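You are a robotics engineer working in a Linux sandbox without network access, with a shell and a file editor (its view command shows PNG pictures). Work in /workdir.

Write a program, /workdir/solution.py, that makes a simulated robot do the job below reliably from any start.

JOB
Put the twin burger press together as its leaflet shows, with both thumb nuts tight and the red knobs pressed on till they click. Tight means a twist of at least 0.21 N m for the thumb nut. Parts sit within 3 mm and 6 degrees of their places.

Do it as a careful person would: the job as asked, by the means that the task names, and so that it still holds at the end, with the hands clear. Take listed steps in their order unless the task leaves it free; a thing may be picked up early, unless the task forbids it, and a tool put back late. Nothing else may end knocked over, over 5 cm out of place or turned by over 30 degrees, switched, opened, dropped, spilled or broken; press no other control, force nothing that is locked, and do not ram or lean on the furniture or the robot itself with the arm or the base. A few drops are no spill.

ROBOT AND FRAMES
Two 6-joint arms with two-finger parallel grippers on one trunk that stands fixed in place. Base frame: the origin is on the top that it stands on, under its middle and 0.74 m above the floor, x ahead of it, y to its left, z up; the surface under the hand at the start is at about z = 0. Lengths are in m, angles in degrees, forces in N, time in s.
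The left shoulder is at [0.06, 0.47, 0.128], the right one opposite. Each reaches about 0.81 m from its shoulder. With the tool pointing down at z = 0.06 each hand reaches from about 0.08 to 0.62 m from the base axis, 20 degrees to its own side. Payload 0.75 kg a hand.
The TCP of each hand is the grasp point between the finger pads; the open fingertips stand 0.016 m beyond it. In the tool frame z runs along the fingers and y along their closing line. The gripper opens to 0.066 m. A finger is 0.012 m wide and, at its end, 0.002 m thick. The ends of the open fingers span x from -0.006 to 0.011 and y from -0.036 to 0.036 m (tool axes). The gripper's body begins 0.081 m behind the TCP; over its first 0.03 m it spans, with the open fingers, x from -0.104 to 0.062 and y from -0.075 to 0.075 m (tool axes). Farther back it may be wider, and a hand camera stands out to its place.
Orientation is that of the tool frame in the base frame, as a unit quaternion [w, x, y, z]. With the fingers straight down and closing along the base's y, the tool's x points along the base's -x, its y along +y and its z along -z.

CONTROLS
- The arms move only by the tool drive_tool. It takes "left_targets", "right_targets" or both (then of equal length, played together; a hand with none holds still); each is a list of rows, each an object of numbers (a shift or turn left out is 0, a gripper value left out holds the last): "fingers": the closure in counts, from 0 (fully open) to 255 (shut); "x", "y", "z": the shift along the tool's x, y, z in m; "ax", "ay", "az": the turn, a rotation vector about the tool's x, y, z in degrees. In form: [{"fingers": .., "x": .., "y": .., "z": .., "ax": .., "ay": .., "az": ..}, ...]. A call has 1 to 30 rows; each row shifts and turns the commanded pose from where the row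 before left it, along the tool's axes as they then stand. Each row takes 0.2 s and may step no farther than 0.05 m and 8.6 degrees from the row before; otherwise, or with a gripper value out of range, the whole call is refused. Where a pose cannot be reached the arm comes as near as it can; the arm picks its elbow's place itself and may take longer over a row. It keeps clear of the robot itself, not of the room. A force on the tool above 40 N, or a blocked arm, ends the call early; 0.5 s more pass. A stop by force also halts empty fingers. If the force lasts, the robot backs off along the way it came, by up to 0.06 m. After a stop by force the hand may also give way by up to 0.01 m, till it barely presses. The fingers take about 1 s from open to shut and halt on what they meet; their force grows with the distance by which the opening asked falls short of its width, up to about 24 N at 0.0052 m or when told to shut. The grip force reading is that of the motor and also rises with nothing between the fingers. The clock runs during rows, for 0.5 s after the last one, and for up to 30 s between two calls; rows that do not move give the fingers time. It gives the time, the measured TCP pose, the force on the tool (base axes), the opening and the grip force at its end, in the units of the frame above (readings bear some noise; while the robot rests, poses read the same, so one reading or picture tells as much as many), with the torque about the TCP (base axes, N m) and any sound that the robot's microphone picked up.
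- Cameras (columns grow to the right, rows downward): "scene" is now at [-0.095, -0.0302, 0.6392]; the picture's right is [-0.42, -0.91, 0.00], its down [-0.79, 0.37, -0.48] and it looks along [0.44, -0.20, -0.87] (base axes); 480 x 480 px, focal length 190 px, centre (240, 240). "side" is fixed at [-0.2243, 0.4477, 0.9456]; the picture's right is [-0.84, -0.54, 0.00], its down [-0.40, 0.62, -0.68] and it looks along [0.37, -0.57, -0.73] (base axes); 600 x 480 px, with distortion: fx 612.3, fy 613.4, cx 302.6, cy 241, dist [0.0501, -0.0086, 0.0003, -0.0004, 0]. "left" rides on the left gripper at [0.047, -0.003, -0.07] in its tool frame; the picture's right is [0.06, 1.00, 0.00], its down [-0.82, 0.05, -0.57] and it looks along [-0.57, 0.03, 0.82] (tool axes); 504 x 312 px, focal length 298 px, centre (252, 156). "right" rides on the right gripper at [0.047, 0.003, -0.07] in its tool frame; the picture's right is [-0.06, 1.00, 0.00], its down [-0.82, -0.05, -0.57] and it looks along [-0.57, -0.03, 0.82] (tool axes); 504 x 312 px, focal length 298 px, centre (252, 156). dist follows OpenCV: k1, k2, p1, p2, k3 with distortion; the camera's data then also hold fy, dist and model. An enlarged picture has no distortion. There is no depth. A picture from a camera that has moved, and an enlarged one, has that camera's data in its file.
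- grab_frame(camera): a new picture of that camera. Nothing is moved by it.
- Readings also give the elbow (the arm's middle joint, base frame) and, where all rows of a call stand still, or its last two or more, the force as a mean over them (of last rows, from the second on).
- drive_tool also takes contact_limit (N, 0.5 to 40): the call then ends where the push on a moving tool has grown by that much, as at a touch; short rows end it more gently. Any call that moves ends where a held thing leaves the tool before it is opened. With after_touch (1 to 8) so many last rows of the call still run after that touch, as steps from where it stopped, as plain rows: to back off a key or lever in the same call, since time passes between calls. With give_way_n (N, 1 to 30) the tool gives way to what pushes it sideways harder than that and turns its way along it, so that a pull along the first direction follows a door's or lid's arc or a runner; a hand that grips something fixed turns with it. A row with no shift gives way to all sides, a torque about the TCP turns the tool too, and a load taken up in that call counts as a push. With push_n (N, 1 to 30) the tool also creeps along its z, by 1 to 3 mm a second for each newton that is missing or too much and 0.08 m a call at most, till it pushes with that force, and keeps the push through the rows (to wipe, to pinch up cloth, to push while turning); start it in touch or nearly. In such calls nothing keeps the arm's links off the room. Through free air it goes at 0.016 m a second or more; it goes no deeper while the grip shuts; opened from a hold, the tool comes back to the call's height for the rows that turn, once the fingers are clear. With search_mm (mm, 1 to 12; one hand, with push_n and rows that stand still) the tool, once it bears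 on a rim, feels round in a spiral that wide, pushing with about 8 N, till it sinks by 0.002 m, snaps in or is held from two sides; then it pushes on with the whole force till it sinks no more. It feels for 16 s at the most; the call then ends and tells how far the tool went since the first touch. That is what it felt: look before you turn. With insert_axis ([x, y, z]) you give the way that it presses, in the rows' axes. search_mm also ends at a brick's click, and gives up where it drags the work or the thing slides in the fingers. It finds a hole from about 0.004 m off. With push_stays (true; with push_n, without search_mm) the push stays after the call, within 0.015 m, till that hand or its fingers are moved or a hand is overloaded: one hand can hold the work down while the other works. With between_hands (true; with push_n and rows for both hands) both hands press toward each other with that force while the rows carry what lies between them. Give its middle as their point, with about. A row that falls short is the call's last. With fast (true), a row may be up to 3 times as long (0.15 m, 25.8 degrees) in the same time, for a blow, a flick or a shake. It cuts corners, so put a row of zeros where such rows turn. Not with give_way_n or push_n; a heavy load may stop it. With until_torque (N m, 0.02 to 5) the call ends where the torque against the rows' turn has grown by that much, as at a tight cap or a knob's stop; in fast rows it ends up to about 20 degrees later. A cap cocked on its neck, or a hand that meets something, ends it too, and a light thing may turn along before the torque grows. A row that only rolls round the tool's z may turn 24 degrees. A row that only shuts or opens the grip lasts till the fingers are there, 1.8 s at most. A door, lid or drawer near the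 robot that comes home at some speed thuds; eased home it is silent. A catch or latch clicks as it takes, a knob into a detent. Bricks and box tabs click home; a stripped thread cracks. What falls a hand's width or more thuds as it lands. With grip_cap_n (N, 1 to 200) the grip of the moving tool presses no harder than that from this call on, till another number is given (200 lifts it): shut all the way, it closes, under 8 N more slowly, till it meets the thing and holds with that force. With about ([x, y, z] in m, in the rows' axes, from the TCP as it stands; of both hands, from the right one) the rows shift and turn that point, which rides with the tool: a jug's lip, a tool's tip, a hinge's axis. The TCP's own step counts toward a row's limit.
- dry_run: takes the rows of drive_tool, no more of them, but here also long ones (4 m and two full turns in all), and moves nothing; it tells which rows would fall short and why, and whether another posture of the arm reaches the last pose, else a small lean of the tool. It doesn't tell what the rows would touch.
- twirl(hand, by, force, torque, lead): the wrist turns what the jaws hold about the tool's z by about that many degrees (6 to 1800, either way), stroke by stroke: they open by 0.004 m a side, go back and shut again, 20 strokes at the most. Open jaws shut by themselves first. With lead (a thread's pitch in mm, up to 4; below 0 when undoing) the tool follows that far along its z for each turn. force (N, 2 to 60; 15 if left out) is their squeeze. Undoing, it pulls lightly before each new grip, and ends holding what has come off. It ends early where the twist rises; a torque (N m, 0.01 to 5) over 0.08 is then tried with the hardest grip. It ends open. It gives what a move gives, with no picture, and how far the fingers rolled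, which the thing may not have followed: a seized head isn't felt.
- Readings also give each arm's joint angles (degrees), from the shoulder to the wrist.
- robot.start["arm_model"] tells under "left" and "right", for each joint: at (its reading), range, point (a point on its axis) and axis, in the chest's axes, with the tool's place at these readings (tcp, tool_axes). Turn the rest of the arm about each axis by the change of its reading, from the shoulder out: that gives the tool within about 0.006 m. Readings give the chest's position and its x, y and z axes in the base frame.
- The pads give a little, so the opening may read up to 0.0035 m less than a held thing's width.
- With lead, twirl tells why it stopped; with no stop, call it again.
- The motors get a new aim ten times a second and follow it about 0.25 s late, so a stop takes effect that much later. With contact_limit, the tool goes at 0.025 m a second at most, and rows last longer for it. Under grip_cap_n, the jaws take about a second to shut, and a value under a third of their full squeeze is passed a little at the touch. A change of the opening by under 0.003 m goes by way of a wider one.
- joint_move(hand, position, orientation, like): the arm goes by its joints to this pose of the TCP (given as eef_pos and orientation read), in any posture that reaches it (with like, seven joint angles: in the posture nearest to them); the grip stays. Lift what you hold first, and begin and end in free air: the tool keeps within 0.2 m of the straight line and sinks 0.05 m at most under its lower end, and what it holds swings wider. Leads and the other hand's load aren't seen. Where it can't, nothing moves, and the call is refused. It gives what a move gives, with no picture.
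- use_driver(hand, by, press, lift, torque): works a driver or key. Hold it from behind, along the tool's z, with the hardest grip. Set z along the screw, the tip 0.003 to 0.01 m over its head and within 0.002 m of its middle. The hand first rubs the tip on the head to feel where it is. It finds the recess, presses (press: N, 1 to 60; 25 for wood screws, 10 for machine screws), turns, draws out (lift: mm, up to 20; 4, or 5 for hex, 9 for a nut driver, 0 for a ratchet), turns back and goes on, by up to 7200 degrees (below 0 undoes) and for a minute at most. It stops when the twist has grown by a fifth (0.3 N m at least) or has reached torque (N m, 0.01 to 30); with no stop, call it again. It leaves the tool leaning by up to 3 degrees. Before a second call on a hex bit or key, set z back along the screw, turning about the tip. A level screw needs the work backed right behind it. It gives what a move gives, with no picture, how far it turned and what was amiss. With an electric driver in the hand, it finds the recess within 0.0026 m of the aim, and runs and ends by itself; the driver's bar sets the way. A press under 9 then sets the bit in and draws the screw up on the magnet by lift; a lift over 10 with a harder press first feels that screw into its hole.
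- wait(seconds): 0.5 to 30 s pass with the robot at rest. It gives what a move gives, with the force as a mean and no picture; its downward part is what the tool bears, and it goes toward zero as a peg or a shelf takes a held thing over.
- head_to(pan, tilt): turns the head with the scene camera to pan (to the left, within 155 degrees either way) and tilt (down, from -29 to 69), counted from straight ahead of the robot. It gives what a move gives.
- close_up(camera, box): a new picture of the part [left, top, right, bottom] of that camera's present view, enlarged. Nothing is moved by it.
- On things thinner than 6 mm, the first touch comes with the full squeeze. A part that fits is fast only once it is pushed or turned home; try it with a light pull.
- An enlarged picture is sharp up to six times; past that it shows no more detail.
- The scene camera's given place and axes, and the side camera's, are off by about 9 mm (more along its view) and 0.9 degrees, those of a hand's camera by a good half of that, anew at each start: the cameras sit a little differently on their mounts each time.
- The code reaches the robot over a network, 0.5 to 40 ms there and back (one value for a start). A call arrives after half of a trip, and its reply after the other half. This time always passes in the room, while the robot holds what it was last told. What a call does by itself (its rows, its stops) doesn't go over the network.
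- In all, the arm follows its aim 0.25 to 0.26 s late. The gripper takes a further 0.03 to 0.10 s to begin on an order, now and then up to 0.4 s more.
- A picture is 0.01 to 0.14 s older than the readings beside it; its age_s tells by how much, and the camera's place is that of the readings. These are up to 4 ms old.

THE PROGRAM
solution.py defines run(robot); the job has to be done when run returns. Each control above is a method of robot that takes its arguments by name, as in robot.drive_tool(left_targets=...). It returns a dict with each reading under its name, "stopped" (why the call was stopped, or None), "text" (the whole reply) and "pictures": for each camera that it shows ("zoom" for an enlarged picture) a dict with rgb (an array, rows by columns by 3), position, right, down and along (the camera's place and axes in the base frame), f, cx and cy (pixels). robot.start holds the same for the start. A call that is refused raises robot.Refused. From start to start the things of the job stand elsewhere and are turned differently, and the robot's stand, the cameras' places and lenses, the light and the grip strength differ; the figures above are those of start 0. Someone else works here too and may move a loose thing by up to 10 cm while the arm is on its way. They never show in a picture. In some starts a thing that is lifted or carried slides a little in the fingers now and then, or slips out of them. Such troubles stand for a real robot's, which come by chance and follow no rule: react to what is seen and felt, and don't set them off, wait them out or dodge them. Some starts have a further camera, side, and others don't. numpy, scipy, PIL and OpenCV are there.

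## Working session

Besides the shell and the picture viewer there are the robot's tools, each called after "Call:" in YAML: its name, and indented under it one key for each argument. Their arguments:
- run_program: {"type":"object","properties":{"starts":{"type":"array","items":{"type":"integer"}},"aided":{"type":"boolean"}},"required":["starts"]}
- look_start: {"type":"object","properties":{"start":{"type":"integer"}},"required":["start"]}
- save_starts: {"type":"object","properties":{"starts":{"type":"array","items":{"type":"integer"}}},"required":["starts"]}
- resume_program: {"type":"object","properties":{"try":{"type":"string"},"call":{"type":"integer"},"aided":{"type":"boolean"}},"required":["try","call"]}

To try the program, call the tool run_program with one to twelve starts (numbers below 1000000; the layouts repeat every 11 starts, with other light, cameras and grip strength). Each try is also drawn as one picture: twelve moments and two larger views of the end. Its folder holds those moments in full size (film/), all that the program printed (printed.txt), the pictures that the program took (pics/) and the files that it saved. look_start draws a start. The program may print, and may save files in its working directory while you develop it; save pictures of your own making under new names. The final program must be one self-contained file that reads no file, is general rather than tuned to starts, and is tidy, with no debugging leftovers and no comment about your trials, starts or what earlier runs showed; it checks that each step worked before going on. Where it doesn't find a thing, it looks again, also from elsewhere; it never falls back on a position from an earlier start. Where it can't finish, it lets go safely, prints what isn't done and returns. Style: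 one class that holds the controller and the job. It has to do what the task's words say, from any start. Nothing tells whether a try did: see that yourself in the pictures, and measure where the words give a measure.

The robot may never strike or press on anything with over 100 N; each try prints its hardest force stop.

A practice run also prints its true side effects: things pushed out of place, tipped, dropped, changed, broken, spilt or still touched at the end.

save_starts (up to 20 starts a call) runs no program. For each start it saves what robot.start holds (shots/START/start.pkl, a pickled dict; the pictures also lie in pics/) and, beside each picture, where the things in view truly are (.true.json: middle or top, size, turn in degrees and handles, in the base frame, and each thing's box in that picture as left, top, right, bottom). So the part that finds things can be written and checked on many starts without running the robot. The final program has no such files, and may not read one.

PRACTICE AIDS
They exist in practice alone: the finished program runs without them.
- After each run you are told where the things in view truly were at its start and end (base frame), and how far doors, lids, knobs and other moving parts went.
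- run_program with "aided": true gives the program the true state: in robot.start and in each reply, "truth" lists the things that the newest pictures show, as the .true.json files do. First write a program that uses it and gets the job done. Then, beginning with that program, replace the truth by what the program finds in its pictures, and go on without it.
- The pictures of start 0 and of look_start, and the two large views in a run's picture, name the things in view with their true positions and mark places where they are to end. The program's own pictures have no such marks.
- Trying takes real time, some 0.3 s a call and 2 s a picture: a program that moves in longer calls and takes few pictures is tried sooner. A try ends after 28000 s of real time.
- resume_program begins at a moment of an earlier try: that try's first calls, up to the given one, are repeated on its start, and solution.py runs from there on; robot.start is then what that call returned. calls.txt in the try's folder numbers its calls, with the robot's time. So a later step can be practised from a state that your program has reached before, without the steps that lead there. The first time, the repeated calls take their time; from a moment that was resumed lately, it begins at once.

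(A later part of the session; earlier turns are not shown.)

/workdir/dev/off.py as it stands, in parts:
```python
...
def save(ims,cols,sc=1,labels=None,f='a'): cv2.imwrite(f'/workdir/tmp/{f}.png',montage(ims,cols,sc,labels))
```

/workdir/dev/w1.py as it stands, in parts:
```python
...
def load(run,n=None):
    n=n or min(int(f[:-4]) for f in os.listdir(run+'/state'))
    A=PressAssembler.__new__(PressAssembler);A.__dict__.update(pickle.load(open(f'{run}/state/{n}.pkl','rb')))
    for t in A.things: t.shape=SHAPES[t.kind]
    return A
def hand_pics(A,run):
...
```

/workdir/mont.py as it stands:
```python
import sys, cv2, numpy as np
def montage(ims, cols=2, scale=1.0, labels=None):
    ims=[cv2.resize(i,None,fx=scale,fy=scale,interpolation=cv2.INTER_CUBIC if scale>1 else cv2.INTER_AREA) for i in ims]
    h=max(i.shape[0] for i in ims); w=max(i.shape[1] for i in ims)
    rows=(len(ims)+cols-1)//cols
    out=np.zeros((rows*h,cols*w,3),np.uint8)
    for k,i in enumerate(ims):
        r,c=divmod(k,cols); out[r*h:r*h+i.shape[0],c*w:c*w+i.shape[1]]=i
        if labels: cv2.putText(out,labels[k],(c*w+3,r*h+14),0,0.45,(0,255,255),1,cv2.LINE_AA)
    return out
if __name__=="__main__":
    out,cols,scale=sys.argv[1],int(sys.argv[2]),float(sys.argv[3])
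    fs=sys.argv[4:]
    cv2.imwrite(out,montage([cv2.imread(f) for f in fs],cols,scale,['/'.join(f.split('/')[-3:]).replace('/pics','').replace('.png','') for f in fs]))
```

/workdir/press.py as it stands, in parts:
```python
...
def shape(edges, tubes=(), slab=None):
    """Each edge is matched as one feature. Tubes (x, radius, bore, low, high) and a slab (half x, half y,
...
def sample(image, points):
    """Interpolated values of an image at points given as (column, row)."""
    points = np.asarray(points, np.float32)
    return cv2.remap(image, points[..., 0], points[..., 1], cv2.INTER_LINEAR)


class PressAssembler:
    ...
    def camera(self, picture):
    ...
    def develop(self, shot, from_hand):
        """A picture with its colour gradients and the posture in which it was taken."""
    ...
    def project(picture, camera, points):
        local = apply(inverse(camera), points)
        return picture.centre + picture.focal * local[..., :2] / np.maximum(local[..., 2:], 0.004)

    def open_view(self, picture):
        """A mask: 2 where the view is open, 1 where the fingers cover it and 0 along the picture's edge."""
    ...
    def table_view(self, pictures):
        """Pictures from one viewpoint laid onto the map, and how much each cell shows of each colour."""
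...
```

Call:
run_program:
  starts: [56,57,58,59,60,61,62,63,64,65,66]

```text
start 56: the program ran to its end; ended at 1116 s after 876 calls; force stops 0; side effects: none; picture: runs/031_start56/film.png
truly, at the start (base frame, m): press base middle [0.26, -0.176, 0.051], turned -92.0 degrees; press bridge middle [0.058, -0.16, 0.005], turned 148.0 degrees; mould ring middle [0.278, 0.097, 0.016], turned 138.0 degrees; mould disc middle [0.385, 0.095, 0.005], turned -8.0 degrees; press plunger middle [0.173, -0.36, 0.047], turned 40.0 degrees; mould ring middle [0.397, -0.037, 0.016], turned 97.0 degrees; mould disc middle [0.191, 0.076, 0.005], turned -98.0 degrees; press plunger middle [0.231, -0.479, 0.047], turned -174.0 degrees; thumb nut middle [0.047, -0.338, 0.008], turned -101.0 degrees; push knob middle [0.301, -0.332, 0.013], turned -109.0 degrees; thumb nut middle [0.347, -0.194, 0.008], turned 27.0 degrees; push knob middle [0.352, -0.465, 0.013], turned 35.0 degrees; pump spout middle [0.259, 0.178, 0.011], turned -90.0 degrees; pump spout middle [0.369, 0.178, 0.011], turned -90.0 degrees; pump barrel middle [0.321, 0.265, 0.067], turned 90.0 degrees; pump plunger middle [0.273, 0.265, 0.061], turned 90.0 degrees
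truly, at the end (base frame, m): press base middle [0.259, -0.176, 0.051], turned -92.0 degrees; press bridge middle [0.259, -0.177, 0.085], turned 89.0 degrees; mould ring middle [0.258, -0.212, 0.033], turned 126.0 degrees; mould disc middle [0.258, -0.213, 0.022], turned -18.0 degrees; press plunger middle [0.26, -0.14, 0.074], turned 128.0 degrees; mould ring middle [0.26, -0.14, 0.033], turned -24.0 degrees; mould disc middle [0.26, -0.141, 0.022], turned -136.0 degrees; press plunger middle [0.258, -0.213, 0.074], turned -105.0 degrees; thumb nut middle [0.256, -0.264, 0.097], turned -157.0 degrees; push knob middle [0.26, -0.14, 0.125], turned -171.0 degrees; thumb nut middle [0.261, -0.088, 0.097], turned -45.0 degrees; push knob middle [0.258, -0.213, 0.125], turned 103.0 degrees; mustard jar middle [0.29, 0.565, 0.053], turned -93.0 degrees; pump stand middle [0.283, 0.41, 0.02], turned -90.0 degrees; ketchup jar middle [0.19, 0.565, 0.053], turned -86.0 degrees; pump barrel middle [0.321, 0.265, 0.067], turned 90.0 degrees
The press is put together.

start 57: the program ran to its end; ended at 956 s after 839 calls; force stops 0; side effects: none; picture: runs/031_start57/film.png
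truly, at the start (base frame, m): press base middle [0.34, -0.202, 0.051], turned 96.0 degrees; press bridge middle [0.037, -0.3, 0.005], turned 86.0 degrees; mould ring middle [0.149, -0.043, 0.016], turned -151.0 degrees; mould disc middle [0.224, -0.186, 0.005], turned -105.0 degrees; press plunger middle [0.16, -0.573, 0.047], turned -58.0 degrees; mould ring middle [0.22, 0.054, 0.016], turned -176.0 degrees; mould disc middle [0.394, 0.007, 0.005], turned -170.0 degrees; press plunger middle [0.165, -0.402, 0.047], turned 108.0 degrees; thumb nut middle [0.486, -0.439, 0.008], turned -6.0 degrees; push knob middle [0.2, -0.334, 0.013], turned -147.0 degrees; thumb nut middle [0.39, -0.478, 0.008], turned -165.0 degrees; push knob middle [0.326, -0.507, 0.013], turned 119.0 degrees; mustard jar middle [0.34, 0.515, 0.053], turned -93.0 degrees; ketchup jar middle [0.24, 0.515, 0.053], turned -86.0 degrees; pump stand middle [0.333, 0.36, 0.02], turned -90.0 degrees; screw collar middle [0.325, 0.603, 0.009], turned 90.0 degrees
truly, at the end (base frame, m): press base middle [0.337, -0.203, 0.051], turned 97.0 degrees; press bridge middle [0.336, -0.204, 0.085], turned 97.0 degrees; mould ring middle [0.332, -0.167, 0.033], turned 87.0 degrees; mould disc middle [0.332, -0.166, 0.022], turned 159.0 degrees; press plunger middle [0.341, -0.239, 0.074], turned 46.0 degrees; mould ring middle [0.341, -0.239, 0.033], turned 173.0 degrees; mould disc middle [0.342, -0.238, 0.022], turned -9.0 degrees; press plunger middle [0.332, -0.167, 0.074], turned -10.0 degrees; thumb nut middle [0.326, -0.115, 0.097], turned -101.0 degrees; push knob middle [0.332, -0.167, 0.125], turned 103.0 degrees; thumb nut middle [0.347, -0.29, 0.097], turned -121.0 degrees; push knob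 middle [0.341, -0.239, 0.125], turned -153.0 degrees; mustard jar middle [0.34, 0.515, 0.053], turned -93.0 degrees; ketchup jar middle [0.24, 0.515, 0.053], turned -86.0 degrees; pump stand middle [0.333, 0.36, 0.02], turned -90.0 degrees; screw collar middle [0.325, 0.603, 0.009], turned 90.0 degrees
Setback with a plunger: the plunger is not where it was.
The press is put together.

start 58: the program ran to its end; ended at 973 s after 751 calls; force stops 0; side effects: none; picture: runs/031_start58/film.png
truly, at the start (base frame, m): press base middle [0.239, -0.25, 0.051], turned -85.0 degrees; press bridge middle [0.316, 0.026, 0.005], turned -33.0 degrees; mould ring middle [0.359, -0.244, 0.016], turned -102.0 degrees; mould disc middle [0.095, 0.016, 0.005], turned 113.0 degrees; press plunger middle [0.268, -0.455, 0.047], turned 170.0 degrees; mould ring middle [0.082, -0.3, 0.016], turned 158.0 degrees; mould disc middle [0.087, -0.132, 0.005], turned 146.0 degrees; press plunger middle [0.375, -0.145, 0.047], turned 161.0 degrees; thumb nut middle [0.184, -0.514, 0.008], turned 81.0 degrees; push knob middle [0.335, -0.368, 0.013], turned -174.0 degrees; thumb nut middle [0.304, -0.531, 0.008], turned 118.0 degrees; push knob middle [0.37, -0.449, 0.013], turned 3.0 degrees; pump spout middle [0.259, 0.178, 0.011], turned -90.0 degrees; pump spout middle [0.369, 0.178, 0.011], turned -90.0 degrees; pump barrel middle [0.321, 0.265, 0.067], turned 90.0 degrees; pump plunger middle [0.273, 0.265, 0.061], turned 90.0 degrees
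truly, at the end (base frame, m): press base middle [0.235, -0.251, 0.051], turned -83.0 degrees; press bridge middle [0.235, -0.25, 0.085], turned -84.0 degrees; mould ring middle [0.231, -0.214, 0.033], turned 175.0 degrees; mould disc middle [0.239, -0.287, 0.022], turned 150.0 degrees; press plunger middle [0.24, -0.286, 0.074], turned -143.0 degrees; mould ring middle [0.239, -0.286, 0.033], turned 145.0 degrees; mould disc middle [0.23, -0.214, 0.022], turned 29.0 degrees; press plunger middle [0.232, -0.214, 0.074], turned 48.0 degrees; thumb nut middle [0.225, -0.163, 0.097], turned 48.0 degrees; push knob middle [0.232, -0.214, 0.125], turned 105.0 degrees; thumb nut middle [0.245, -0.338, 0.097], turned 87.0 degrees; push knob middle [0.24, -0.286, 0.125], turned 40.0 degrees; pump stand middle [0.283, 0.41, 0.02], turned -90.0 degrees; pump barrel middle [0.321, 0.265, 0.067], turned 90.0 degrees; pump barrel middle [0.369, 0.265, 0.067], turned 90.0 degrees; pump plunger middle [0.273, 0.265, 0.061], turned 90.0 degrees
The press is put together.

start 59: the program ran to its end; ended at 1080 s after 868 calls; force stops 0; side effects: none; picture: runs/031_start59/film.png
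truly, at the start (base frame, m): press base middle [0.192, -0.173, 0.051], turned -16.0 degrees; press bridge middle [0.398, -0.017, 0.005], turned -87.0 degrees; mould ring middle [0.357, -0.303, 0.016], turned 26.0 degrees; mould disc middle [0.32, 0.099, 0.005], turned 172.0 degrees; press plunger middle [0.212, -0.021, 0.047], turned -147.0 degrees; mould ring middle [0.328, 0.001, 0.016], turned -100.0 degrees; mould disc middle [0.22, 0.095, 0.005], turned 48.0 degrees; press plunger middle [0.108, -0.301, 0.047], turned -123.0 degrees; thumb nut middle [0.005, -0.355, 0.008], turned -100.0 degrees; push knob middle [0.495, -0.429, 0.013], turned -101.0 degrees; thumb nut middle [0.323, -0.485, 0.008], turned -38.0 degrees; push knob middle [0.198, -0.426, 0.013], turned -134.0 degrees; pump spout middle [0.309, 0.178, 0.011], turned -90.0 degrees; valve ball middle [0.217, 0.217, 0.019], turned 90.0 degrees; pump plunger middle [0.275, 0.265, 0.061], turned 90.0 degrees; pump plunger middle [0.323, 0.265, 0.061], turned 90.0 degrees
truly, at the end (base frame, m): press base middle [0.192, -0.173, 0.051], turned -17.0 degrees; press bridge middle [0.192, -0.173, 0.085], turned 163.0 degrees; mould ring middle [0.227, -0.183, 0.033], turned 120.0 degrees; mould disc middle [0.226, -0.183, 0.022], turned -127.0 degrees; press plunger middle [0.227, -0.183, 0.074], turned -82.0 degrees; mould ring middle [0.157, -0.162, 0.033], turned -136.0 degrees; mould disc middle [0.158, -0.163, 0.022], turned -153.0 degrees; press plunger middle [0.157, -0.162, 0.074], turned -68.0 degrees; thumb nut middle [0.108, -0.148, 0.097], turned 127.0 degrees; push knob middle [0.227, -0.183, 0.125], turned 124.0 degrees; thumb nut middle [0.276, -0.198, 0.097], turned 83.0 degrees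; push knob middle [0.157, -0.162, 0.125], turned -160.0 degrees; pump stand middle [0.332, 0.41, 0.02], turned -90.0 degrees; drip pan middle [0.216, 0.41, 0.008], turned -92.0 degrees; pump barrel middle [0.371, 0.265, 0.067], turned 90.0 degrees; pump plunger middle [0.275, 0.265, 0.061], turned 90.0 degrees
Setback with a plunger: the plunger is not where it was.
The press is put together.

start 60: the program ran to its end; ended at 1034 s after 844 calls; force stops 0; side effects: none; picture: runs/031_start60/film.png
truly, at the start (base frame, m): press base middle [0.223, -0.216, 0.051], turned -5.0 degrees; press bridge middle [0.408, -0.284, 0.005], turned -75.0 degrees; mould ring middle [0.074, -0.094, 0.016], turned 93.0 degrees; mould disc middle [0.195, 0.071, 0.005], turned 80.0 degrees; press plunger middle [0.148, -0.379, 0.047], turned -83.0 degrees; mould ring middle [0.24, -0.064, 0.016], turned -153.0 degrees; mould disc middle [0.396, -0.114, 0.005], turned 85.0 degrees; press plunger middle [0.387, -0.47, 0.047], turned 87.0 degrees; thumb nut middle [0.234, -0.309, 0.008], turned 92.0 degrees; push knob middle [0.195, -0.507, 0.013], turned -141.0 degrees; thumb nut middle [0.255, -0.419, 0.008], turned 137.0 degrees; push knob middle [0.405, -0.585, 0.013], turned -40.0 degrees; pump spout middle [0.309, 0.128, 0.011], turned -90.0 degrees; valve ball middle [0.217, 0.167, 0.019], turned 90.0 degrees; pump plunger middle [0.275, 0.215, 0.061], turned 90.0 degrees; pump plunger middle [0.323, 0.215, 0.061], turned 90.0 degrees
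truly, at the end (base frame, m): press base middle [0.223, -0.217, 0.051], turned -6.0 degrees; press bridge middle [0.222, -0.217, 0.085], turned 174.0 degrees; mould ring middle [0.259, -0.221, 0.033], turned -142.0 degrees; mould disc middle [0.259, -0.22, 0.022], turned 172.0 degrees; press plunger middle [0.187, -0.213, 0.074], turned -131.0 degrees; mould ring middle [0.187, -0.213, 0.033], turned 170.0 degrees; mould disc middle [0.187, -0.213, 0.022], turned 24.0 degrees; press plunger middle [0.259, -0.22, 0.074], turned -122.0 degrees; thumb nut middle [0.136, -0.208, 0.097], turned 120.0 degrees; push knob middle [0.187, -0.213, 0.125], turned -110.0 degrees; thumb nut middle [0.311, -0.226, 0.097], turned -160.0 degrees; push knob middle [0.259, -0.22, 0.125], turned -7.0 degrees; pump stand middle [0.333, 0.36, 0.02], turned -90.0 degrees; drip pan middle [0.216, 0.36, 0.008], turned -92.0 degrees; pump barrel middle [0.371, 0.215, 0.067], turned 90.0 degrees; pump plunger middle [0.323, 0.215, 0.061], turned 90.0 degrees
Setback with a disc: the disc is not where it was.
The press is put together.

start 61: the program ran to its end; ended at 1012 s after 864 calls; force stops 0; side effects: none; picture: runs/031_start61/film.png
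truly, at the start (base frame, m): press base middle [0.303, -0.265, 0.051], turned -93.0 degrees; press bridge middle [0.212, -0.268, 0.005], turned -89.0 degrees; mould ring middle [0.319, -0.104, 0.016], turned 90.0 degrees; mould disc middle [0.289, -0.005, 0.005], turned 26.0 degrees; press plunger middle [0.311, -0.502, 0.047], turned 116.0 degrees; mould ring middle [0.101, -0.288, 0.016], turned 144.0 degrees; mould disc middle [0.15, 0.115, 0.005], turned -43.0 degrees; press plunger middle [0.158, -0.548, 0.047], turned -123.0 degrees; thumb nut middle [0.401, -0.219, 0.008], turned -122.0 degrees; push knob middle [0.399, -0.364, 0.013], turned 172.0 degrees; thumb nut middle [0.361, -0.42, 0.008], turned -23.0 degrees; push knob middle [0.499, -0.457, 0.013], turned 34.0 degrees; mustard jar middle [0.34, 0.515, 0.053], turned -93.0 degrees; pump stand middle [0.333, 0.36, 0.02], turned -90.0 degrees; ketchup jar middle [0.24, 0.515, 0.053], turned -86.0 degrees; pump barrel middle [0.419, 0.215, 0.067], turned 90.0 degrees
truly, at the end (base frame, m): press base middle [0.301, -0.265, 0.051], turned -92.0 degrees; press bridge middle [0.302, -0.265, 0.085], turned -93.0 degrees; mould ring middle [0.303, -0.228, 0.033], turned 0.0 degrees; mould disc middle [0.302, -0.228, 0.022], turned -180.0 degrees; press plunger middle [0.304, -0.228, 0.074], turned 55.0 degrees; mould ring middle [0.3, -0.301, 0.033], turned 123.0 degrees; mould disc middle [0.299, -0.301, 0.022], turned -14.0 degrees; press plunger middle [0.3, -0.3, 0.074], turned -14.0 degrees; thumb nut middle [0.304, -0.177, 0.097], turned 41.0 degrees; push knob middle [0.304, -0.228, 0.125], turned 82.0 degrees; thumb nut middle [0.298, -0.353, 0.097], turned -23.0 degrees; push knob middle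 [0.3, -0.3, 0.125], turned 148.0 degrees; mustard jar middle [0.34, 0.515, 0.053], turned -93.0 degrees; pump stand middle [0.333, 0.36, 0.02], turned -90.0 degrees; ketchup jar middle [0.24, 0.515, 0.053], turned -86.0 degrees; pump barrel middle [0.419, 0.215, 0.067], turned 90.0 degrees
Setback with a knob: the knob is not where it was.
The press is put together.

start 62: the program ran to its end; ended at 634 s after 388 calls; force stops 0; side effects: none; picture: runs/031_start62/film.png
truly, at the start (base frame, m): press base middle [0.306, -0.248, 0.051], turned -95.0 degrees; press bridge middle [0.203, -0.233, 0.005], turned -88.0 degrees; mould ring middle [0.071, -0.191, 0.016], turned 72.0 degrees; mould disc middle [0.234, -0.063, 0.005], turned 45.0 degrees; press plunger middle [0.517, -0.5, 0.047], turned 49.0 degrees; mould ring middle [0.415, -0.185, 0.016], turned -125.0 degrees; mould disc middle [0.358, 0.071, 0.005], turned 88.0 degrees; press plunger middle [0.421, -0.475, 0.047], turned 48.0 degrees; thumb nut middle [0.219, -0.429, 0.008], turned 157.0 degrees; push knob middle [0.415, -0.279, 0.013], turned 158.0 degrees; thumb nut middle [0.43, -0.342, 0.008], turned -112.0 degrees; push knob middle [0.248, -0.572, 0.013], turned -147.0 degrees; mustard jar middle [0.34, 0.515, 0.053], turned -93.0 degrees; pump stand middle [0.333, 0.36, 0.02], turned -90.0 degrees; pump barrel middle [0.419, 0.215, 0.067], turned 90.0 degrees; pump barrel middle [0.371, 0.215, 0.067], turned 90.0 degrees
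truly, at the end (base frame, m): press base middle [0.306, -0.248, 0.051], turned -95.0 degrees; press bridge middle [0.203, -0.233, 0.005], turned -88.0 degrees; mould ring middle [0.071, -0.191, 0.016], turned 72.0 degrees; mould disc middle [0.234, -0.063, 0.005], turned 45.0 degrees; press plunger middle [0.517, -0.5, 0.047], turned 49.0 degrees; mould ring middle [0.415, -0.185, 0.016], turned -125.0 degrees; mould disc middle [0.358, 0.071, 0.005], turned 88.0 degrees; press plunger middle [0.421, -0.475, 0.047], turned 48.0 degrees; thumb nut middle [0.219, -0.429, 0.008], turned 157.0 degrees; push knob middle [0.415, -0.279, 0.013], turned 158.0 degrees; thumb nut middle [0.43, -0.342, 0.008], turned -112.0 degrees; push knob middle [0.248, -0.572, 0.013], turned -147.0 degrees; mustard jar middle [0.34, 0.515, 0.053], turned -93.0 degrees; pump stand middle [0.333, 0.36, 0.02], turned -90.0 degrees; pump barrel middle [0.419, 0.215, 0.067], turned 90.0 degrees; pump barrel middle [0.371, 0.215, 0.067], turned 90.0 degrees
Setback with a ring: there is no way to take the ring.
Setback with a ring: there is no way to take the ring.
Setback with a ring: there is no way to take the ring.
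Setback with a ring: there is no way to take the ring.
Setback with a ring: there is no way to take the ring.
Setback with a ring: there is no way to take the ring.
Setback with a ring: there is no way to take the ring.
Setback with a ring: there is no way to take the ring.
Setback with a ring: there is no way to take the ring.
Giving up: the ring could not be fitted.
Not fitted: ring, ring, disc, disc, plunger, plunger, bridge, nut, nut, knob, knob.

start 63: the program ran to its end; ended at 991 s after 786 calls; force stops 0; side effects: none; picture: runs/031_start63/film.png
truly, at the start (base frame, m): press base middle [0.211, -0.104, 0.051], turned 1.0 degrees; press bridge middle [0.085, -0.288, 0.005], turned 87.0 degrees; mould ring middle [0.39, -0.023, 0.016], turned -26.0 degrees; mould disc middle [0.432, -0.178, 0.005], turned 141.0 degrees; press plunger middle [0.312, -0.355, 0.047], turned 84.0 degrees; mould ring middle [0.437, -0.334, 0.016], turned 105.0 degrees; mould disc middle [0.297, 0.008, 0.005], turned 84.0 degrees; press plunger middle [0.23, -0.541, 0.047], turned -53.0 degrees; thumb nut middle [0.457, -0.443, 0.008], turned -173.0 degrees; push knob middle [0.184, -0.352, 0.013], turned 67.0 degrees; thumb nut middle [0.201, -0.442, 0.008], turned 54.0 degrees; push knob middle [0.3, -0.28, 0.013], turned -126.0 degrees; mustard jar middle [0.34, 0.515, 0.053], turned -93.0 degrees; pump stand middle [0.333, 0.36, 0.02], turned -90.0 degrees; ketchup jar middle [0.24, 0.515, 0.053], turned -86.0 degrees; screw collar middle [0.325, 0.603, 0.009], turned 90.0 degrees
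truly, at the end (base frame, m): press base middle [0.211, -0.106, 0.051], turned 0.0 degrees; press bridge middle [0.212, -0.107, 0.085], turned 0.0 degrees; mould ring middle [0.247, -0.106, 0.033], turned 62.0 degrees; mould disc middle [0.175, -0.106, 0.022], turned 125.0 degrees; press plunger middle [0.247, -0.107, 0.074], turned -138.0 degrees; mould ring middle [0.176, -0.107, 0.033], turned 123.0 degrees; mould disc middle [0.246, -0.107, 0.022], turned -158.0 degrees; press plunger middle [0.176, -0.107, 0.074], turned -5.0 degrees; thumb nut middle [0.123, -0.106, 0.097], turned -154.0 degrees; push knob middle [0.176, -0.107, 0.125], turned 44.0 degrees; thumb nut middle [0.299, -0.106, 0.097], turned -177.0 degrees; push knob middle [0.247, -0.107, 0.125], turned -9.0 degrees; mustard jar middle [0.34, 0.515, 0.053], turned -93.0 degrees; pump stand middle [0.333, 0.36, 0.02], turned -90.0 degrees; ketchup jar middle [0.24, 0.515, 0.053], turned -86.0 degrees; screw collar middle [0.325, 0.603, 0.009], turned 90.0 degrees
The press is put together.

start 64: the program ran to its end; ended at 1138 s after 922 calls; force stops 0; side effects: none; picture: runs/031_start64/film.png
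truly, at the start (base frame, m): press base middle [0.333, -0.275, 0.051], turned -86.0 degrees; press bridge middle [0.093, -0.167, 0.005], turned 143.0 degrees; mould ring middle [0.515, 0.013, 0.016], turned 21.0 degrees; mould disc middle [0.311, 0.075, 0.005], turned -96.0 degrees; press plunger middle [0.224, -0.427, 0.047], turned 34.0 degrees; mould ring middle [0.288, -0.062, 0.016], turned 100.0 degrees; mould disc middle [0.125, -0.038, 0.005], turned -168.0 degrees; press plunger middle [0.392, -0.506, 0.047], turned 88.0 degrees; thumb nut middle [0.265, -0.515, 0.008], turned 14.0 degrees; push knob middle [0.157, -0.296, 0.013], turned -99.0 degrees; thumb nut middle [0.244, -0.353, 0.008], turned -115.0 degrees; push knob middle [0.378, -0.429, 0.013], turned -95.0 degrees; mustard jar middle [0.34, 0.565, 0.053], turned -93.0 degrees; pump stand middle [0.333, 0.41, 0.02], turned -90.0 degrees; ketchup jar middle [0.24, 0.565, 0.053], turned -86.0 degrees; pump barrel middle [0.419, 0.265, 0.067], turned 90.0 degrees
truly, at the end (base frame, m): press base middle [0.331, -0.276, 0.051], turned -85.0 degrees; press bridge middle [0.331, -0.275, 0.085], turned 94.0 degrees; mould ring middle [0.335, -0.311, 0.033], turned 56.0 degrees; mould disc middle [0.335, -0.311, 0.022], turned -113.0 degrees; press plunger middle [0.329, -0.239, 0.074], turned -53.0 degrees; mould ring middle [0.329, -0.239, 0.033], turned -6.0 degrees; mould disc middle [0.329, -0.239, 0.022], turned 78.0 degrees; press plunger middle [0.335, -0.31, 0.074], turned 133.0 degrees; thumb nut middle [0.338, -0.363, 0.097], turned 2.0 degrees; push knob middle [0.329, -0.239, 0.125], turned 136.0 degrees; thumb nut middle [0.324, -0.188, 0.097], turned -5.0 degrees; push knob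 middle [0.335, -0.31, 0.125], turned -1.0 degrees; pump stand middle [0.333, 0.41, 0.02], turned -90.0 degrees; pump barrel middle [0.419, 0.265, 0.067], turned 90.0 degrees; pump barrel middle [0.371, 0.265, 0.067], turned 90.0 degrees; pump plunger middle [0.323, 0.265, 0.061], turned 90.0 degrees
Setback with a bridge: the bridge does not go in.
The press is put together.

start 65: the program ran to its end; ended at 1460 s after 1193 calls; force stops 0; side effects: none; picture: runs/031_start65/film.png
truly, at the start (base frame, m): press base middle [0.252, -0.171, 0.051], turned -92.0 degrees; press bridge middle [0.147, -0.105, 0.005], turned 84.0 degrees; mould ring middle [0.355, -0.075, 0.016], turned -170.0 degrees; mould disc middle [0.092, 0.12, 0.005], turned 26.0 degrees; press plunger middle [0.195, -0.537, 0.047], turned 153.0 degrees; mould ring middle [0.37, -0.266, 0.016], turned -102.0 degrees; mould disc middle [0.059, -0.254, 0.005], turned 1.0 degrees; press plunger middle [0.379, -0.415, 0.047], turned -69.0 degrees; thumb nut middle [0.207, -0.35, 0.008], turned 175.0 degrees; push knob middle [0.357, -0.524, 0.013], turned -105.0 degrees; thumb nut middle [0.19, -0.454, 0.008], turned -88.0 degrees; push knob middle [0.459, -0.457, 0.013], turned 162.0 degrees; mustard jar middle [0.29, 0.565, 0.053], turned -93.0 degrees; pump stand middle [0.283, 0.41, 0.02], turned -90.0 degrees; sauce pump leaflet middle [0.599, 0.41, 0.133], turned -90.0 degrees; pump barrel middle [0.369, 0.265, 0.067], turned 90.0 degrees
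truly, at the end (base frame, m): press base middle [0.25, -0.172, 0.051], turned -93.0 degrees; press bridge middle [0.251, -0.173, 0.085], turned 87.0 degrees; mould ring middle [0.253, -0.137, 0.033], turned 84.0 degrees; mould disc middle [0.249, -0.208, 0.022], turned 25.0 degrees; press plunger middle [0.249, -0.209, 0.074], turned -110.0 degrees; mould ring middle [0.249, -0.209, 0.033], turned -91.0 degrees; mould disc middle [0.252, -0.137, 0.022], turned 17.0 degrees; press plunger middle [0.254, -0.137, 0.074], turned 65.0 degrees; thumb nut middle [0.255, -0.085, 0.097], turned 86.0 degrees; push knob middle [0.249, -0.209, 0.125], turned -101.0 degrees; thumb nut middle [0.245, -0.26, 0.097], turned -70.0 degrees; push knob middle [0.254, -0.137, 0.125], turned 88.0 degrees; mustard jar middle [0.29, 0.565, 0.053], turned -93.0 degrees; pump stand middle [0.283, 0.41, 0.02], turned -90.0 degrees; sauce pump leaflet middle [0.599, 0.41, 0.133], turned -90.0 degrees; pump barrel middle [0.369, 0.265, 0.067], turned 90.0 degrees
Setback with a disc: the disc has shifted in the fingers.
Setback with a plunger: the plunger has shifted in the fingers.
Setback with a plunger: the plunger has shifted in the fingers.
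Setback with a plunger: the plunger does not go in.
The press is put together.

start 66: the program ran to its end; ended at 1058 s after 833 calls; force stops 0; side effects: none; picture: runs/031_start66/film.png
truly, at the start (base frame, m): press base middle [0.265, -0.21, 0.051], turned -90.0 degrees; press bridge middle [0.089, -0.279, 0.005], turned -180.0 degrees; mould ring middle [0.319, 0.08, 0.016], turned -7.0 degrees; mould disc middle [0.33, -0.006, 0.005], turned 10.0 degrees; press plunger middle [0.136, -0.077, 0.047], turned 132.0 degrees; mould ring middle [0.159, 0.114, 0.016], turned -7.0 degrees; mould disc middle [0.109, -0.2, 0.005], turned -34.0 degrees; press plunger middle [0.235, -0.411, 0.047], turned -27.0 degrees; thumb nut middle [0.318, -0.45, 0.008], turned -168.0 degrees; push knob middle [0.382, -0.3, 0.013], turned -65.0 degrees; thumb nut middle [0.036, -0.345, 0.008], turned -17.0 degrees; push knob middle [0.403, -0.405, 0.013], turned 122.0 degrees; mustard jar middle [0.29, 0.565, 0.053], turned -93.0 degrees; pump stand middle [0.283, 0.41, 0.02], turned -90.0 degrees; sauce pump leaflet middle [0.599, 0.41, 0.133], turned -90.0 degrees; pump barrel middle [0.369, 0.265, 0.067], turned 90.0 degrees
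truly, at the end (base frame, m): press base middle [0.261, -0.211, 0.051], turned -91.0 degrees; press bridge middle [0.261, -0.212, 0.085], turned -91.0 degrees; mould ring middle [0.262, -0.176, 0.033], turned -138.0 degrees; mould disc middle [0.26, -0.247, 0.022], turned 37.0 degrees; press plunger middle [0.262, -0.176, 0.074], turned -19.0 degrees; mould ring middle [0.26, -0.248, 0.033], turned -43.0 degrees; mould disc middle [0.263, -0.175, 0.022], turned 175.0 degrees; press plunger middle [0.261, -0.248, 0.074], turned 72.0 degrees; thumb nut middle [0.259, -0.299, 0.097], turned -135.0 degrees; push knob middle [0.262, -0.176, 0.125], turned -167.0 degrees; thumb nut middle [0.263, -0.123, 0.097], turned 153.0 degrees; push knob middle [0.261, -0.248, 0.125], turned 142.0 degrees; mustard jar middle [0.29, 0.565, 0.053], turned -93.0 degrees; pump stand middle [0.283, 0.41, 0.02], turned -90.0 degrees; sauce pump leaflet middle [0.599, 0.41, 0.133], turned -90.0 degrees; pump barrel middle [0.369, 0.265, 0.067], turned 90.0 degrees
Setback with a ring: the arm stopped: stopped in row 9 (right hand): the held thing left the tool; the commanded pose is now the measured one.
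The press is put together.
```

```bash
cd /workdir; grep -l leant runs/031_*/log.txt; W=170 dev/L 031_start62 | head -48; tail -1 runs/031_start62/log.txt
```

```text
 0 0.0 >> survey
 9 3.5 fit#1 base NO 0.30 at [546.9 -346.7 0.] d [0. 0. 0.] tilt [0. 0.] yaw 92.0
 9 3.5 fit#2 base NO 0.29 at [546.9 -345.3 0.] d [0. 0. 0.] tilt [0. 0.] yaw 92.0
 9 3.5 fit#3 base NO 0.33 at [240.1 -291.2 0.] d [0. 0. 0.] tilt [0. 0.] yaw 172.0
 9 3.5 fit#4 base NO 0.14 at [250.3 -177.3 0.] d [0. 0. 0.] tilt [0. 0.] yaw 176.0
 9 3.5 fit#5 ring ok 0.92 at [72.6 -185.1 0.] d [0. -1. 0.] tilt [0. -0.] 
 9 3.5 fit#6 nut NO 0.38 at [547.5 -266.7 0.] d [0. 0. 0.] tilt [0. 0.] 
 9 3.5 fit#7 nut NO 0.30 at [549. -408.1 0.] d [0. 0. 0.] tilt [0. 0.] 
 9 3.5 fit#8 nut NO 0.10 at [108.8 -733.4 0.] d [0. 0. 0.] tilt [0. 0.] 
 9 3.5 fit#9 nut NO 0.22 at [581.3 -477.3 0.] d [0. 0. 0.] tilt [0. 0.] 
 9 3.5 fit#10 nut NO 0.18 at [223.6 -600.9 0.] d [0. 0. 0.] tilt [0. 0.] 
 9 3.5 fit#11 nut NO 0.12 at [484.2 -608.3 0.] d [0. 0. 0.] tilt [0. 0.] 
 9 3.5 fit#12 knob NO 0.62 at [541.9 -306.5 0.] d [0. 0. 0.] tilt [0. 0.] 
 9 3.5 fit#13 knob NO 0.62 at [543.4 -363.2 0.] d [0. 0. 0.] tilt [0. 0.] 
 9 3.5 >> search
 17 8.4 fit#14 base NO 0.24 at [543.7 -330.5 0.] d [0. 0. 0.] tilt [0. 0.] yaw 92.0
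 17 8.4 fit#15 nut NO 0.46 at [545.9 -266.6 0.] d [0. 0. 0.] tilt [0. 0.] 
 17 8.4 fit#16 nut NO 0.36 at [547.3 -408. 0.] d [0. 0. 0.] tilt [0. 0.] 
 17 8.4 fit#17 nut NO 0.07 at [110.2 -733.2 0.] d [0. 0. 0.] tilt [0. 0.] 
 17 8.4 fit#18 nut NO 0.16 at [425.2 -606.7 0.] d [0. 0. 0.] tilt [0. 0.] 
 17 8.4 fit#19 nut NO 0.14 at [569.4 -605.2 0.] d [0. 0. 0.] tilt [0. 0.] 
 17 8.4 fit#20 nut NO 0.22 at [623.9 -644.9 0.] d [0. 0. 0.] tilt [0. 0.] 
 17 8.4 fit#21 knob NO 0.52 at [538.8 -306.3 0.] d [0. 0. 0.] tilt [0. 0.] 
 17 8.4 fit#22 knob NO 0.58 at [540.2 -361.6 0.] d [0. 0. 0.] tilt [0. 0.] 
 18 8.4 choose q [21.3 7. 87.8 -10.2 113.5 159.2] lean 30 room -0.11
 21 20.2 fit#23 bridge NO 0.27 at [249.7 -586.5 0.] d [0. 0. 0.] tilt [0. 0.] 
 21 20.2 fit#24 bridge NO 0.31 at [167.6 -585.1 0.] d [0. 0. 0.] tilt [0. 0.] 
 21 20.2 fit#25 bridge NO 0.29 at [140.2 -585.1 0.] d [0. 0. 0.] tilt [0. 0.] 
 21 20.2 fit#26 knob NO 0.60 at [254.4 -527.6 0.] d [0. 0. 0.] tilt [0. 0.] 
 22 20.2 choose q [17.9 16.2 74.1 -16.4 101.2 124.2] lean 20 room 0.91
 24 25.8 fit#27 bridge NO 0.25 at [405.2 -597.9 0.] d [0. 0. 0.] tilt [0. 0.] 
 24 25.8 fit#28 bridge NO 0.26 at [343.2 -597.9 0.] d [0. 0. 0.] tilt [0. 0.] 
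 24 25.8 fit#29 plunger NO 0.13 at [480.2 -601.8 0.] d [0. 0. 0.] tilt [0. 0.] 
 25 25.8 choose q [80.4 2.9 92.3 -11. 101.5 146.2] lean 20 room 1.36
 27 34.3 fit#30 base NO 0.26 at [257.6 -275.4 0.] d [0. 0. 0.] tilt [0. 0.] yaw 84.0
 27 34.3 fit#31 base NO 0.18 at [259. -262.8 0.] d [0. 0. 0.] tilt [0. 0.] yaw 84.0
 27 34.3 fit#32 bridge NO 0.37 at [206.7 -564.5 0.] d [0. 0. 0.] tilt [0. 0.] 
 27 34.3 fit#33 plunger NO 0.44 at [355.3 -419.3 0.] d [0. 0. 0.] tilt [0. 0.] 
 27 34.3 fit#34 plunger NO 0.18 at [168.7 -282.5 0.] d [0. 0. 0.] tilt [0. 0.] 
 27 34.3 fit#35 plunger NO 0.13 at [170.1 -252.6 0.] d [0. 0. 0.] tilt [0. 0.] 
 27 34.3 fit#36 ring NO 0.27 at [183.6 -243.7 0.] d [0. 0. 0.] tilt [0. 0.] 
 27 34.3 fit#37 nut ok 0.93 at [184.2 -404.7 -0.] d [3.9 -12.7 -0.] tilt [0. -0.] 
 27 34.3 fit#38 knob NO 0.38 at [205.1 -513.1 0.] d [0. 0. 0.] tilt [0. 0.] 
 28 34.3 choose q [27.8 16. 66. -0. 108. -0.] lean 10 room 2.16
 31 45.1 fit#39 plunger ok 0.88 at [522.4 -471.4 -0.] d [-2.8 -2.1 -0.] tilt [-0. -0.] 
 31 45.1 fit#40 nut ok 1.00 at [429. -318.9 0.] d [-5.6 -2.2 0.] tilt [-0. 0.] 
 31 45.1 fit#41 knob ok 1.00 at [412.9 -255.2 -0.] d [-3.6 -2.5 -0.] tilt [-0. -0.] 
 32 45.1 choose q [74.2 9.8 75.2 -0. 95.1 22.3] lean 0 room 1.97
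 388  634.0  errors [ 4.8  0.2  0.1 -3.9  2.6  1.5] [ 5.5 -3.5  2.1] wall 0.07393528814877381 real 606.4315543174744
```

```bash
cd /workdir/dev; cat off.py | head -30; ls ../runs/031_start62/pics | head -24 | tr '\n' ' '; python3 - <<'EOF'
from w1 import *
run='/workdir/runs/031_start62'
class R: start=pickle.load(open(run+'/start.pkl','rb'))
A=PressAssembler(R)
P=[g() for n,c,cam,g in hand_pics(A,run) if n<10]
v=A.table_view(P)
f=lambda *c:(np.dstack(c).clip(0,1)*255).astype(np.uint8)[::-1,::-1]
save([P[0].rgb[...,::-1],P[2].rgb[...,::-1],f(v.pale,v.green,v.red),f(v.dark,v.wood,v.wood)],2,.8)
EOF
```

```text
import sys,pickle,glob,importlib,types
sys.path[:0]=['/workdir','/workdir/dev']
import numpy as np, cv2
from mont import montage
import lab
np.set_printoptions(suppress=True,linewidth=170,precision=2)
src=''.join(open(f).read() for f in sorted(glob.glob('/workdir/src/[a-z]_*.py')))
open('/workdir/press.py','w').write(src)
from press import *
import press
NAMES={'press base':'base','press bridge':'bridge','mould ring':'ring','mould disc':'disc','press plunger':'plunger','thumb nut':'nut','push knob':'knob'}
def mk(st): return PressAssembler(types.SimpleNamespace(start=st,Refused=Exception))
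def dev(A,p):
    A.reading=p['st'];q=A.develop(p,p['cam']=='right');q.tag=p['tag'];return q
def truth(run): return pickle.load(open(run+'/log.pkl','rb'))[0][2]
def tpose(t): return pose([*t['centre'][:2],0],[0,0,t['yaw']*DEG])
def overlay(A,p,things=None,sc=1):
    im=cv2.resize(p.rgb[...,::-1],None,fx=sc,fy=sc,interpolation=cv2.INTER_CUBIC);m=A.open_view(p)
    cs,_=cv2.findContours(m,cv2.RETR_LIST,cv2.CHAIN_APPROX_SIMPLE);cv2.drawContours(im,[(c*sc).astype(np.int32) for c in cs],-1,(255,200,0),1)
    for t in things or A.things:
        if t.pose is None: continue
        o=A.outline(p,t,m)
        if len(o.scale)<4: continue
        off,w=A.nearest_edges(p,o,.5*MM)
        for (a,b),k in zip((o.pixels+.5)*sc-.5,w): cv2.circle(im,(int(a*16),int(b*16)),14,(255,0,255) if k>.25 else (255,255,0),-1,cv2.LINE_AA,4)
    return im
def save(ims,cols,sc=1,labels=None,f='a'): cv2.imwrite(f'/workdir/tmp/{f}.png',montage(ims,cols,sc,labels))
000_left.json 000_left.png 000_right.json 000_right.png 000_scene.json 000_scene.png 000_side.json 000_side.png 003_scene.json 003_scene.png 004_zoom.json 004_zoom.png 005_zoom.json 005_zoom.png 006_zoom.json 006_zoom.png 007_zoom.json 007_zoom.png 008_zoom.json 008_zoom.png 009_zoom.json 009_zoom.png 011_zoom.json 011_zoom.png 
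```

View /workdir/tmp/a.png

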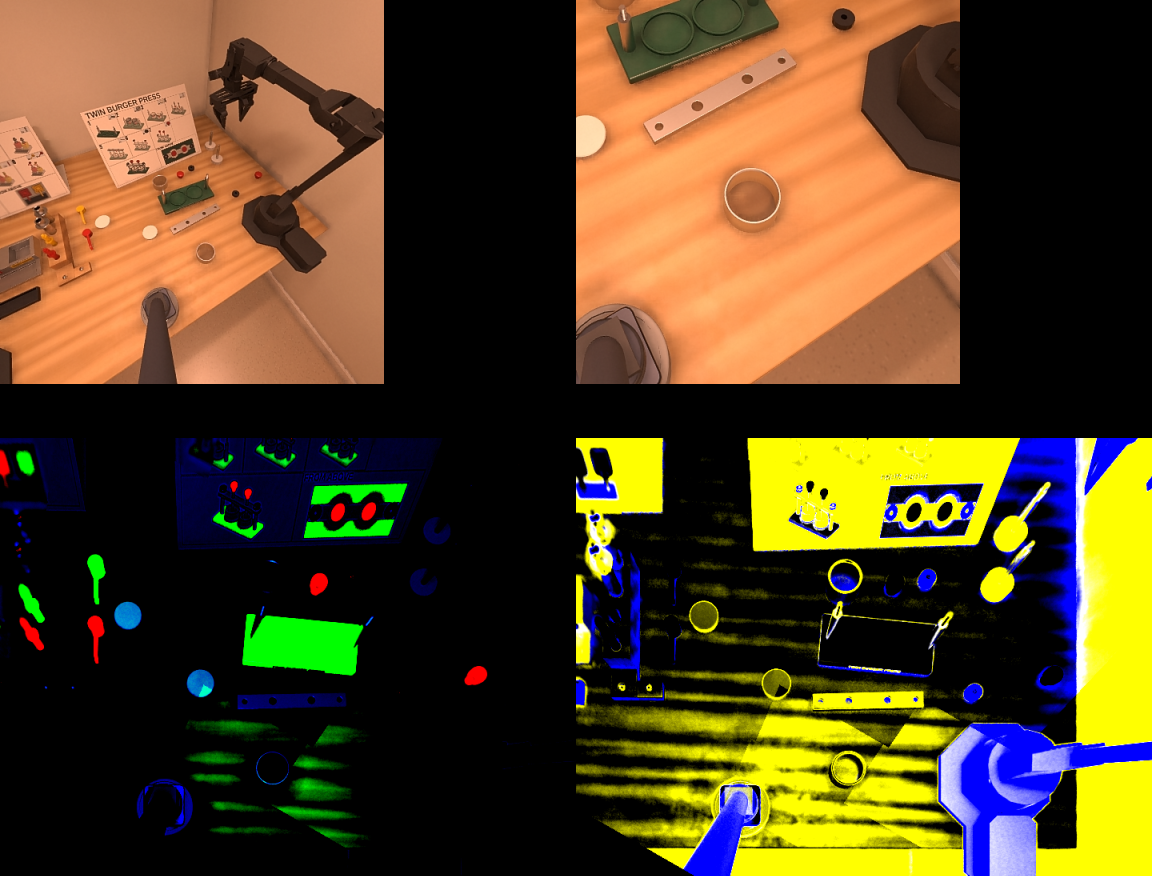

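```bash
cd /workdir; ls shots | tr '\n' ' '; ls shots/$(ls shots | head -1) shots/$(ls shots | head -1)/pics
```

```text
0 1 10 11 12 13 14 15 16 17 18 19 2 3 4 5 6 7 8 9 shots/0:
pics
start.pkl

shots/0/pics:
000_left.json
000_left.png
000_left.true.json
000_right.json
000_right.png
000_right.true.json
000_scene.json
000_scene.png
000_scene.true.json
000_side.json
000_side.png
000_side.true.json
```

Call:
save_starts:
  starts: [1000,1001,1002,1003,1004,1005,1006,1007,1008,1009,1010,1011,1012,1013,1014,1015,1016,1017,1018,1019]

```text
shots/1000: start.pkl, pics/000_scene.true.json, pics/000_right.true.json, pics/000_left.true.json, pics/000_side.true.json
shots/1001: start.pkl, pics/000_scene.true.json, pics/000_right.true.json, pics/000_left.true.json, pics/000_side.true.json
shots/1002: start.pkl, pics/000_scene.true.json, pics/000_right.true.json, pics/000_left.true.json, pics/000_side.true.json
shots/1003: start.pkl, pics/000_scene.true.json, pics/000_right.true.json, pics/000_left.true.json, pics/000_side.true.json
shots/1004: start.pkl, pics/000_scene.true.json, pics/000_right.true.json, pics/000_left.true.json, pics/000_side.true.json
shots/1005: start.pkl, pics/000_scene.true.json, pics/000_right.true.json, pics/000_left.true.json, pics/000_side.true.json
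shots/1006: start.pkl, pics/000_scene.true.json, pics/000_right.true.json, pics/000_left.true.json, pics/000_side.true.json
shots/1007: start.pkl, pics/000_scene.true.json, pics/000_right.true.json, pics/000_left.true.json, pics/000_side.true.json
shots/1008: start.pkl, pics/000_scene.true.json, pics/000_right.true.json, pics/000_left.true.json, pics/000_side.true.json
shots/1009: start.pkl, pics/000_scene.true.json, pics/000_right.true.json, pics/000_left.true.json, pics/000_side.true.json
shots/1010: start.pkl, pics/000_scene.true.json, pics/000_right.true.json, pics/000_left.true.json, pics/000_side.true.json
shots/1011: start.pkl, pics/000_scene.true.json, pics/000_right.true.json, pics/000_left.true.json, pics/000_side.true.json
shots/1012: start.pkl, pics/000_scene.true.json, pics/000_right.true.json, pics/000_left.true.json, pics/000_side.true.json
shots/1013: start.pkl, pics/000_scene.true.json, pics/000_right.true.json, pics/000_left.true.json, pics/000_side.true.json
shots/1014: start.pkl, pics/000_scene.true.json, pics/000_right.true.json, pics/000_left.true.json, pics/000_side.true.json
shots/1015: start.pkl, pics/000_scene.true.json, pics/000_right.true.json, pics/000_left.true.json, pics/000_side.true.json
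shots/1016: start.pkl, pics/000_scene.true.json, pics/000_right.true.json, pics/000_left.true.json, pics/000_side.true.json
shots/1017: start.pkl, pics/000_scene.true.json, pics/000_right.true.json, pics/000_left.true.json, pics/000_side.true.json
shots/1018: start.pkl, pics/000_scene.true.json, pics/000_right.true.json, pics/000_left.true.json, pics/000_side.true.json
shots/1019: start.pkl, pics/000_scene.true.json, pics/000_right.true.json, pics/000_left.true.json, pics/000_side.true.json
```

```bash
cd /workdir/dev; cat > c1.py <<'EOF'
from w1 import *
from multiprocessing import Pool
import re
def tones(A,pictures):
    colours, covered = np.ones(GRID.shape, np.float32), np.zeros(GRID.shape[:2], bool)
    for picture in sorted(pictures, key=lambda picture: picture.focal):
        pixels = A.project(picture, A.camera(picture)[0], GRID)
        inside = sample(A.open_view(picture), pixels) == 2
        colours[inside] = sample(cv2.GaussianBlur(picture.rgb, (0, 0), 0.8), pixels)[inside];covered |= inside
    r, g, b = np.log(colours + 6).transpose(2, 0, 1)
    return np.stack([r - g, g - b, g]),covered,colours
def refs(A,P):
    t,c,col=tones(A,P)
    old=c & (abs(t[0] - 0.3) < 0.2) & (t[1] > 0.25) & (t[2] > 4)
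    top=c&(abs(GRID[...,0]-.24)<.24)&(abs(GRID[...,1]+.2)<.36)&(t[2]>4)
    if top.sum()<500: return None
    y=t[0]+t[1];w=top&(abs(y-np.percentile(y[top],75))<.2)
    return np.median(t[:,old],1),np.median(t[:,w],1),(col[w].max(1)>250).mean()
def one(run):
    class R: start=pickle.load(open(run+'/start.pkl','rb'))
    A=PressAssembler(R);G=list(hand_pics(A,run))
    P=[g() for n,c,cam,g in G if cam=='scene'][:7] if 0 else [g() for n,c,cam,g in [x for x in G if x[2]=='scene'][:7]]
    H=[refs(A,[g()]) for n,c,cam,g in [x for x in G if x[1]=='grab_frame' and x[2]=='right'][2:8:2]]
    return run[-2:],refs(A,P),[h for h in H if h]
def shots(d):
    class R: start=pickle.load(open(d+'/start.pkl','rb'))
    A=PressAssembler(R)
    return d[-4:],refs(A,[A.develop(R.start['pictures']['scene'],False)]),[h for h in [refs(A,[A.develop(R.start['pictures']['right'],True)])] if h]
if __name__=='__main__':
    runs=[r for r in sorted(glob.glob('/workdir/runs/0[1-3]*')) if os.path.exists(r+'/start.pkl') and os.path.exists(r+'/raw.pkl') and r.split('/')[-1][:3] in('014','026','027','031')]
    with Pool(6) as p: res=p.map(one,runs)+p.map(shots,glob.glob('/workdir/shots/1???'))
    S=np.array([np.r_[r[1][1],r[1][0]-r[1][1],r[1][2]] for r in res]);H=np.array([np.r_[h[1],h[0]-h[1],h[2]] for r in res for h in r[2]])
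    print(len(S),len(H))
    for X in S,H: print(np.nanpercentile(X,[0,5,50,95,100],axis=0))
    for i in np.argsort(-abs(S[:,3:6]).max(1))[:6]: print(res[i][0],S[i])
EOF
nproc; python3 c1.py
```

```text
2
66 158
[[ 0.18  0.35  4.63 -0.12 -0.22 -0.08  0.  ]
 [ 0.2   0.37  4.75 -0.01 -0.01 -0.07  0.  ]
 [ 0.25  0.43  4.91  0.    0.   -0.03  0.  ]
 [ 0.32  0.49  5.06  0.    0.    0.    0.04]
 [ 0.52  0.59  5.2   0.01  0.01  0.08  0.23]]
[[ 0.16  0.3   4.71 -0.01 -0.01 -0.24  0.  ]
 [ 0.18  0.36  4.77 -0.   -0.01 -0.15  0.  ]
 [ 0.24  0.43  5.02 -0.    0.   -0.01  0.  ]
 [ 0.29  0.48  5.27  0.01  0.02  0.02  0.22]
 [ 0.32  0.53  5.34  0.02  0.03  0.03  0.69]]
62 [ 0.52  0.59  4.91 -0.12 -0.22  0.08  0.23]
61 [ 0.27  0.44  4.96  0.    0.   -0.08  0.  ]
46 [ 0.26  0.45  4.92  0.    0.   -0.07  0.  ]
1007 [ 0.27  0.44  4.92  0.    0.   -0.07  0.  ]
1015 [ 0.33  0.52  4.95 -0.01 -0.03 -0.07  0.  ]
50 [ 0.18  0.36  4.95  0.01  0.01 -0.07  0.  ]
```

Call:
save_starts:
  starts: [1020,1021,1022,1023,1024,1025,1026,1027,1028,1029,1030,1031,1032,1033,1034,1035,1036,1037,1038,1039]

```text
shots/1020: start.pkl, pics/000_scene.true.json, pics/000_right.true.json, pics/000_left.true.json, pics/000_side.true.json
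shots/1021: start.pkl, pics/000_scene.true.json, pics/000_right.true.json, pics/000_left.true.json, pics/000_side.true.json
shots/1022: start.pkl, pics/000_scene.true.json, pics/000_right.true.json, pics/000_left.true.json, pics/000_side.true.json
shots/1023: start.pkl, pics/000_scene.true.json, pics/000_right.true.json, pics/000_left.true.json, pics/000_side.true.json
shots/1024: start.pkl, pics/000_scene.true.json, pics/000_right.true.json, pics/000_left.true.json, pics/000_side.true.json
shots/1025: start.pkl, pics/000_scene.true.json, pics/000_right.true.json, pics/000_left.true.json, pics/000_side.true.json
shots/1026: start.pkl, pics/000_scene.true.json, pics/000_right.true.json, pics/000_left.true.json, pics/000_side.true.json
shots/1027: start.pkl, pics/000_scene.true.json, pics/000_right.true.json, pics/000_left.true.json, pics/000_side.true.json
shots/1028: start.pkl, pics/000_scene.true.json, pics/000_right.true.json, pics/000_left.true.json, pics/000_side.true.json
shots/1029: start.pkl, pics/000_scene.true.json, pics/000_right.true.json, pics/000_left.true.json, pics/000_side.true.json
shots/1030: start.pkl, pics/000_scene.true.json, pics/000_right.true.json, pics/000_left.true.json, pics/000_side.true.json
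shots/1031: start.pkl, pics/000_scene.true.json, pics/000_right.true.json, pics/000_left.true.json, pics/000_side.true.json
shots/1032: start.pkl, pics/000_scene.true.json, pics/000_right.true.json, pics/000_left.true.json, pics/000_side.true.json
shots/1033: start.pkl, pics/000_scene.true.json, pics/000_right.true.json, pics/000_left.true.json, pics/000_side.true.json
shots/1034: start.pkl, pics/000_scene.true.json, pics/000_right.true.json, pics/000_left.true.json, pics/000_side.true.json
shots/1035: start.pkl, pics/000_scene.true.json, pics/000_right.true.json, pics/000_left.true.json, pics/000_side.true.json
shots/1036: start.pkl, pics/000_scene.true.json, pics/000_right.true.json, pics/000_left.true.json, pics/000_side.true.json
shots/1037: start.pkl, pics/000_scene.true.json, pics/000_right.true.json, pics/000_left.true.json, pics/000_side.true.json
shots/1038: start.pkl, pics/000_scene.true.json, pics/000_right.true.json, pics/000_left.true.json, pics/000_side.true.json
shots/1039: start.pkl, pics/000_scene.true.json, pics/000_right.true.json, pics/000_left.true.json, pics/000_side.true.json
```

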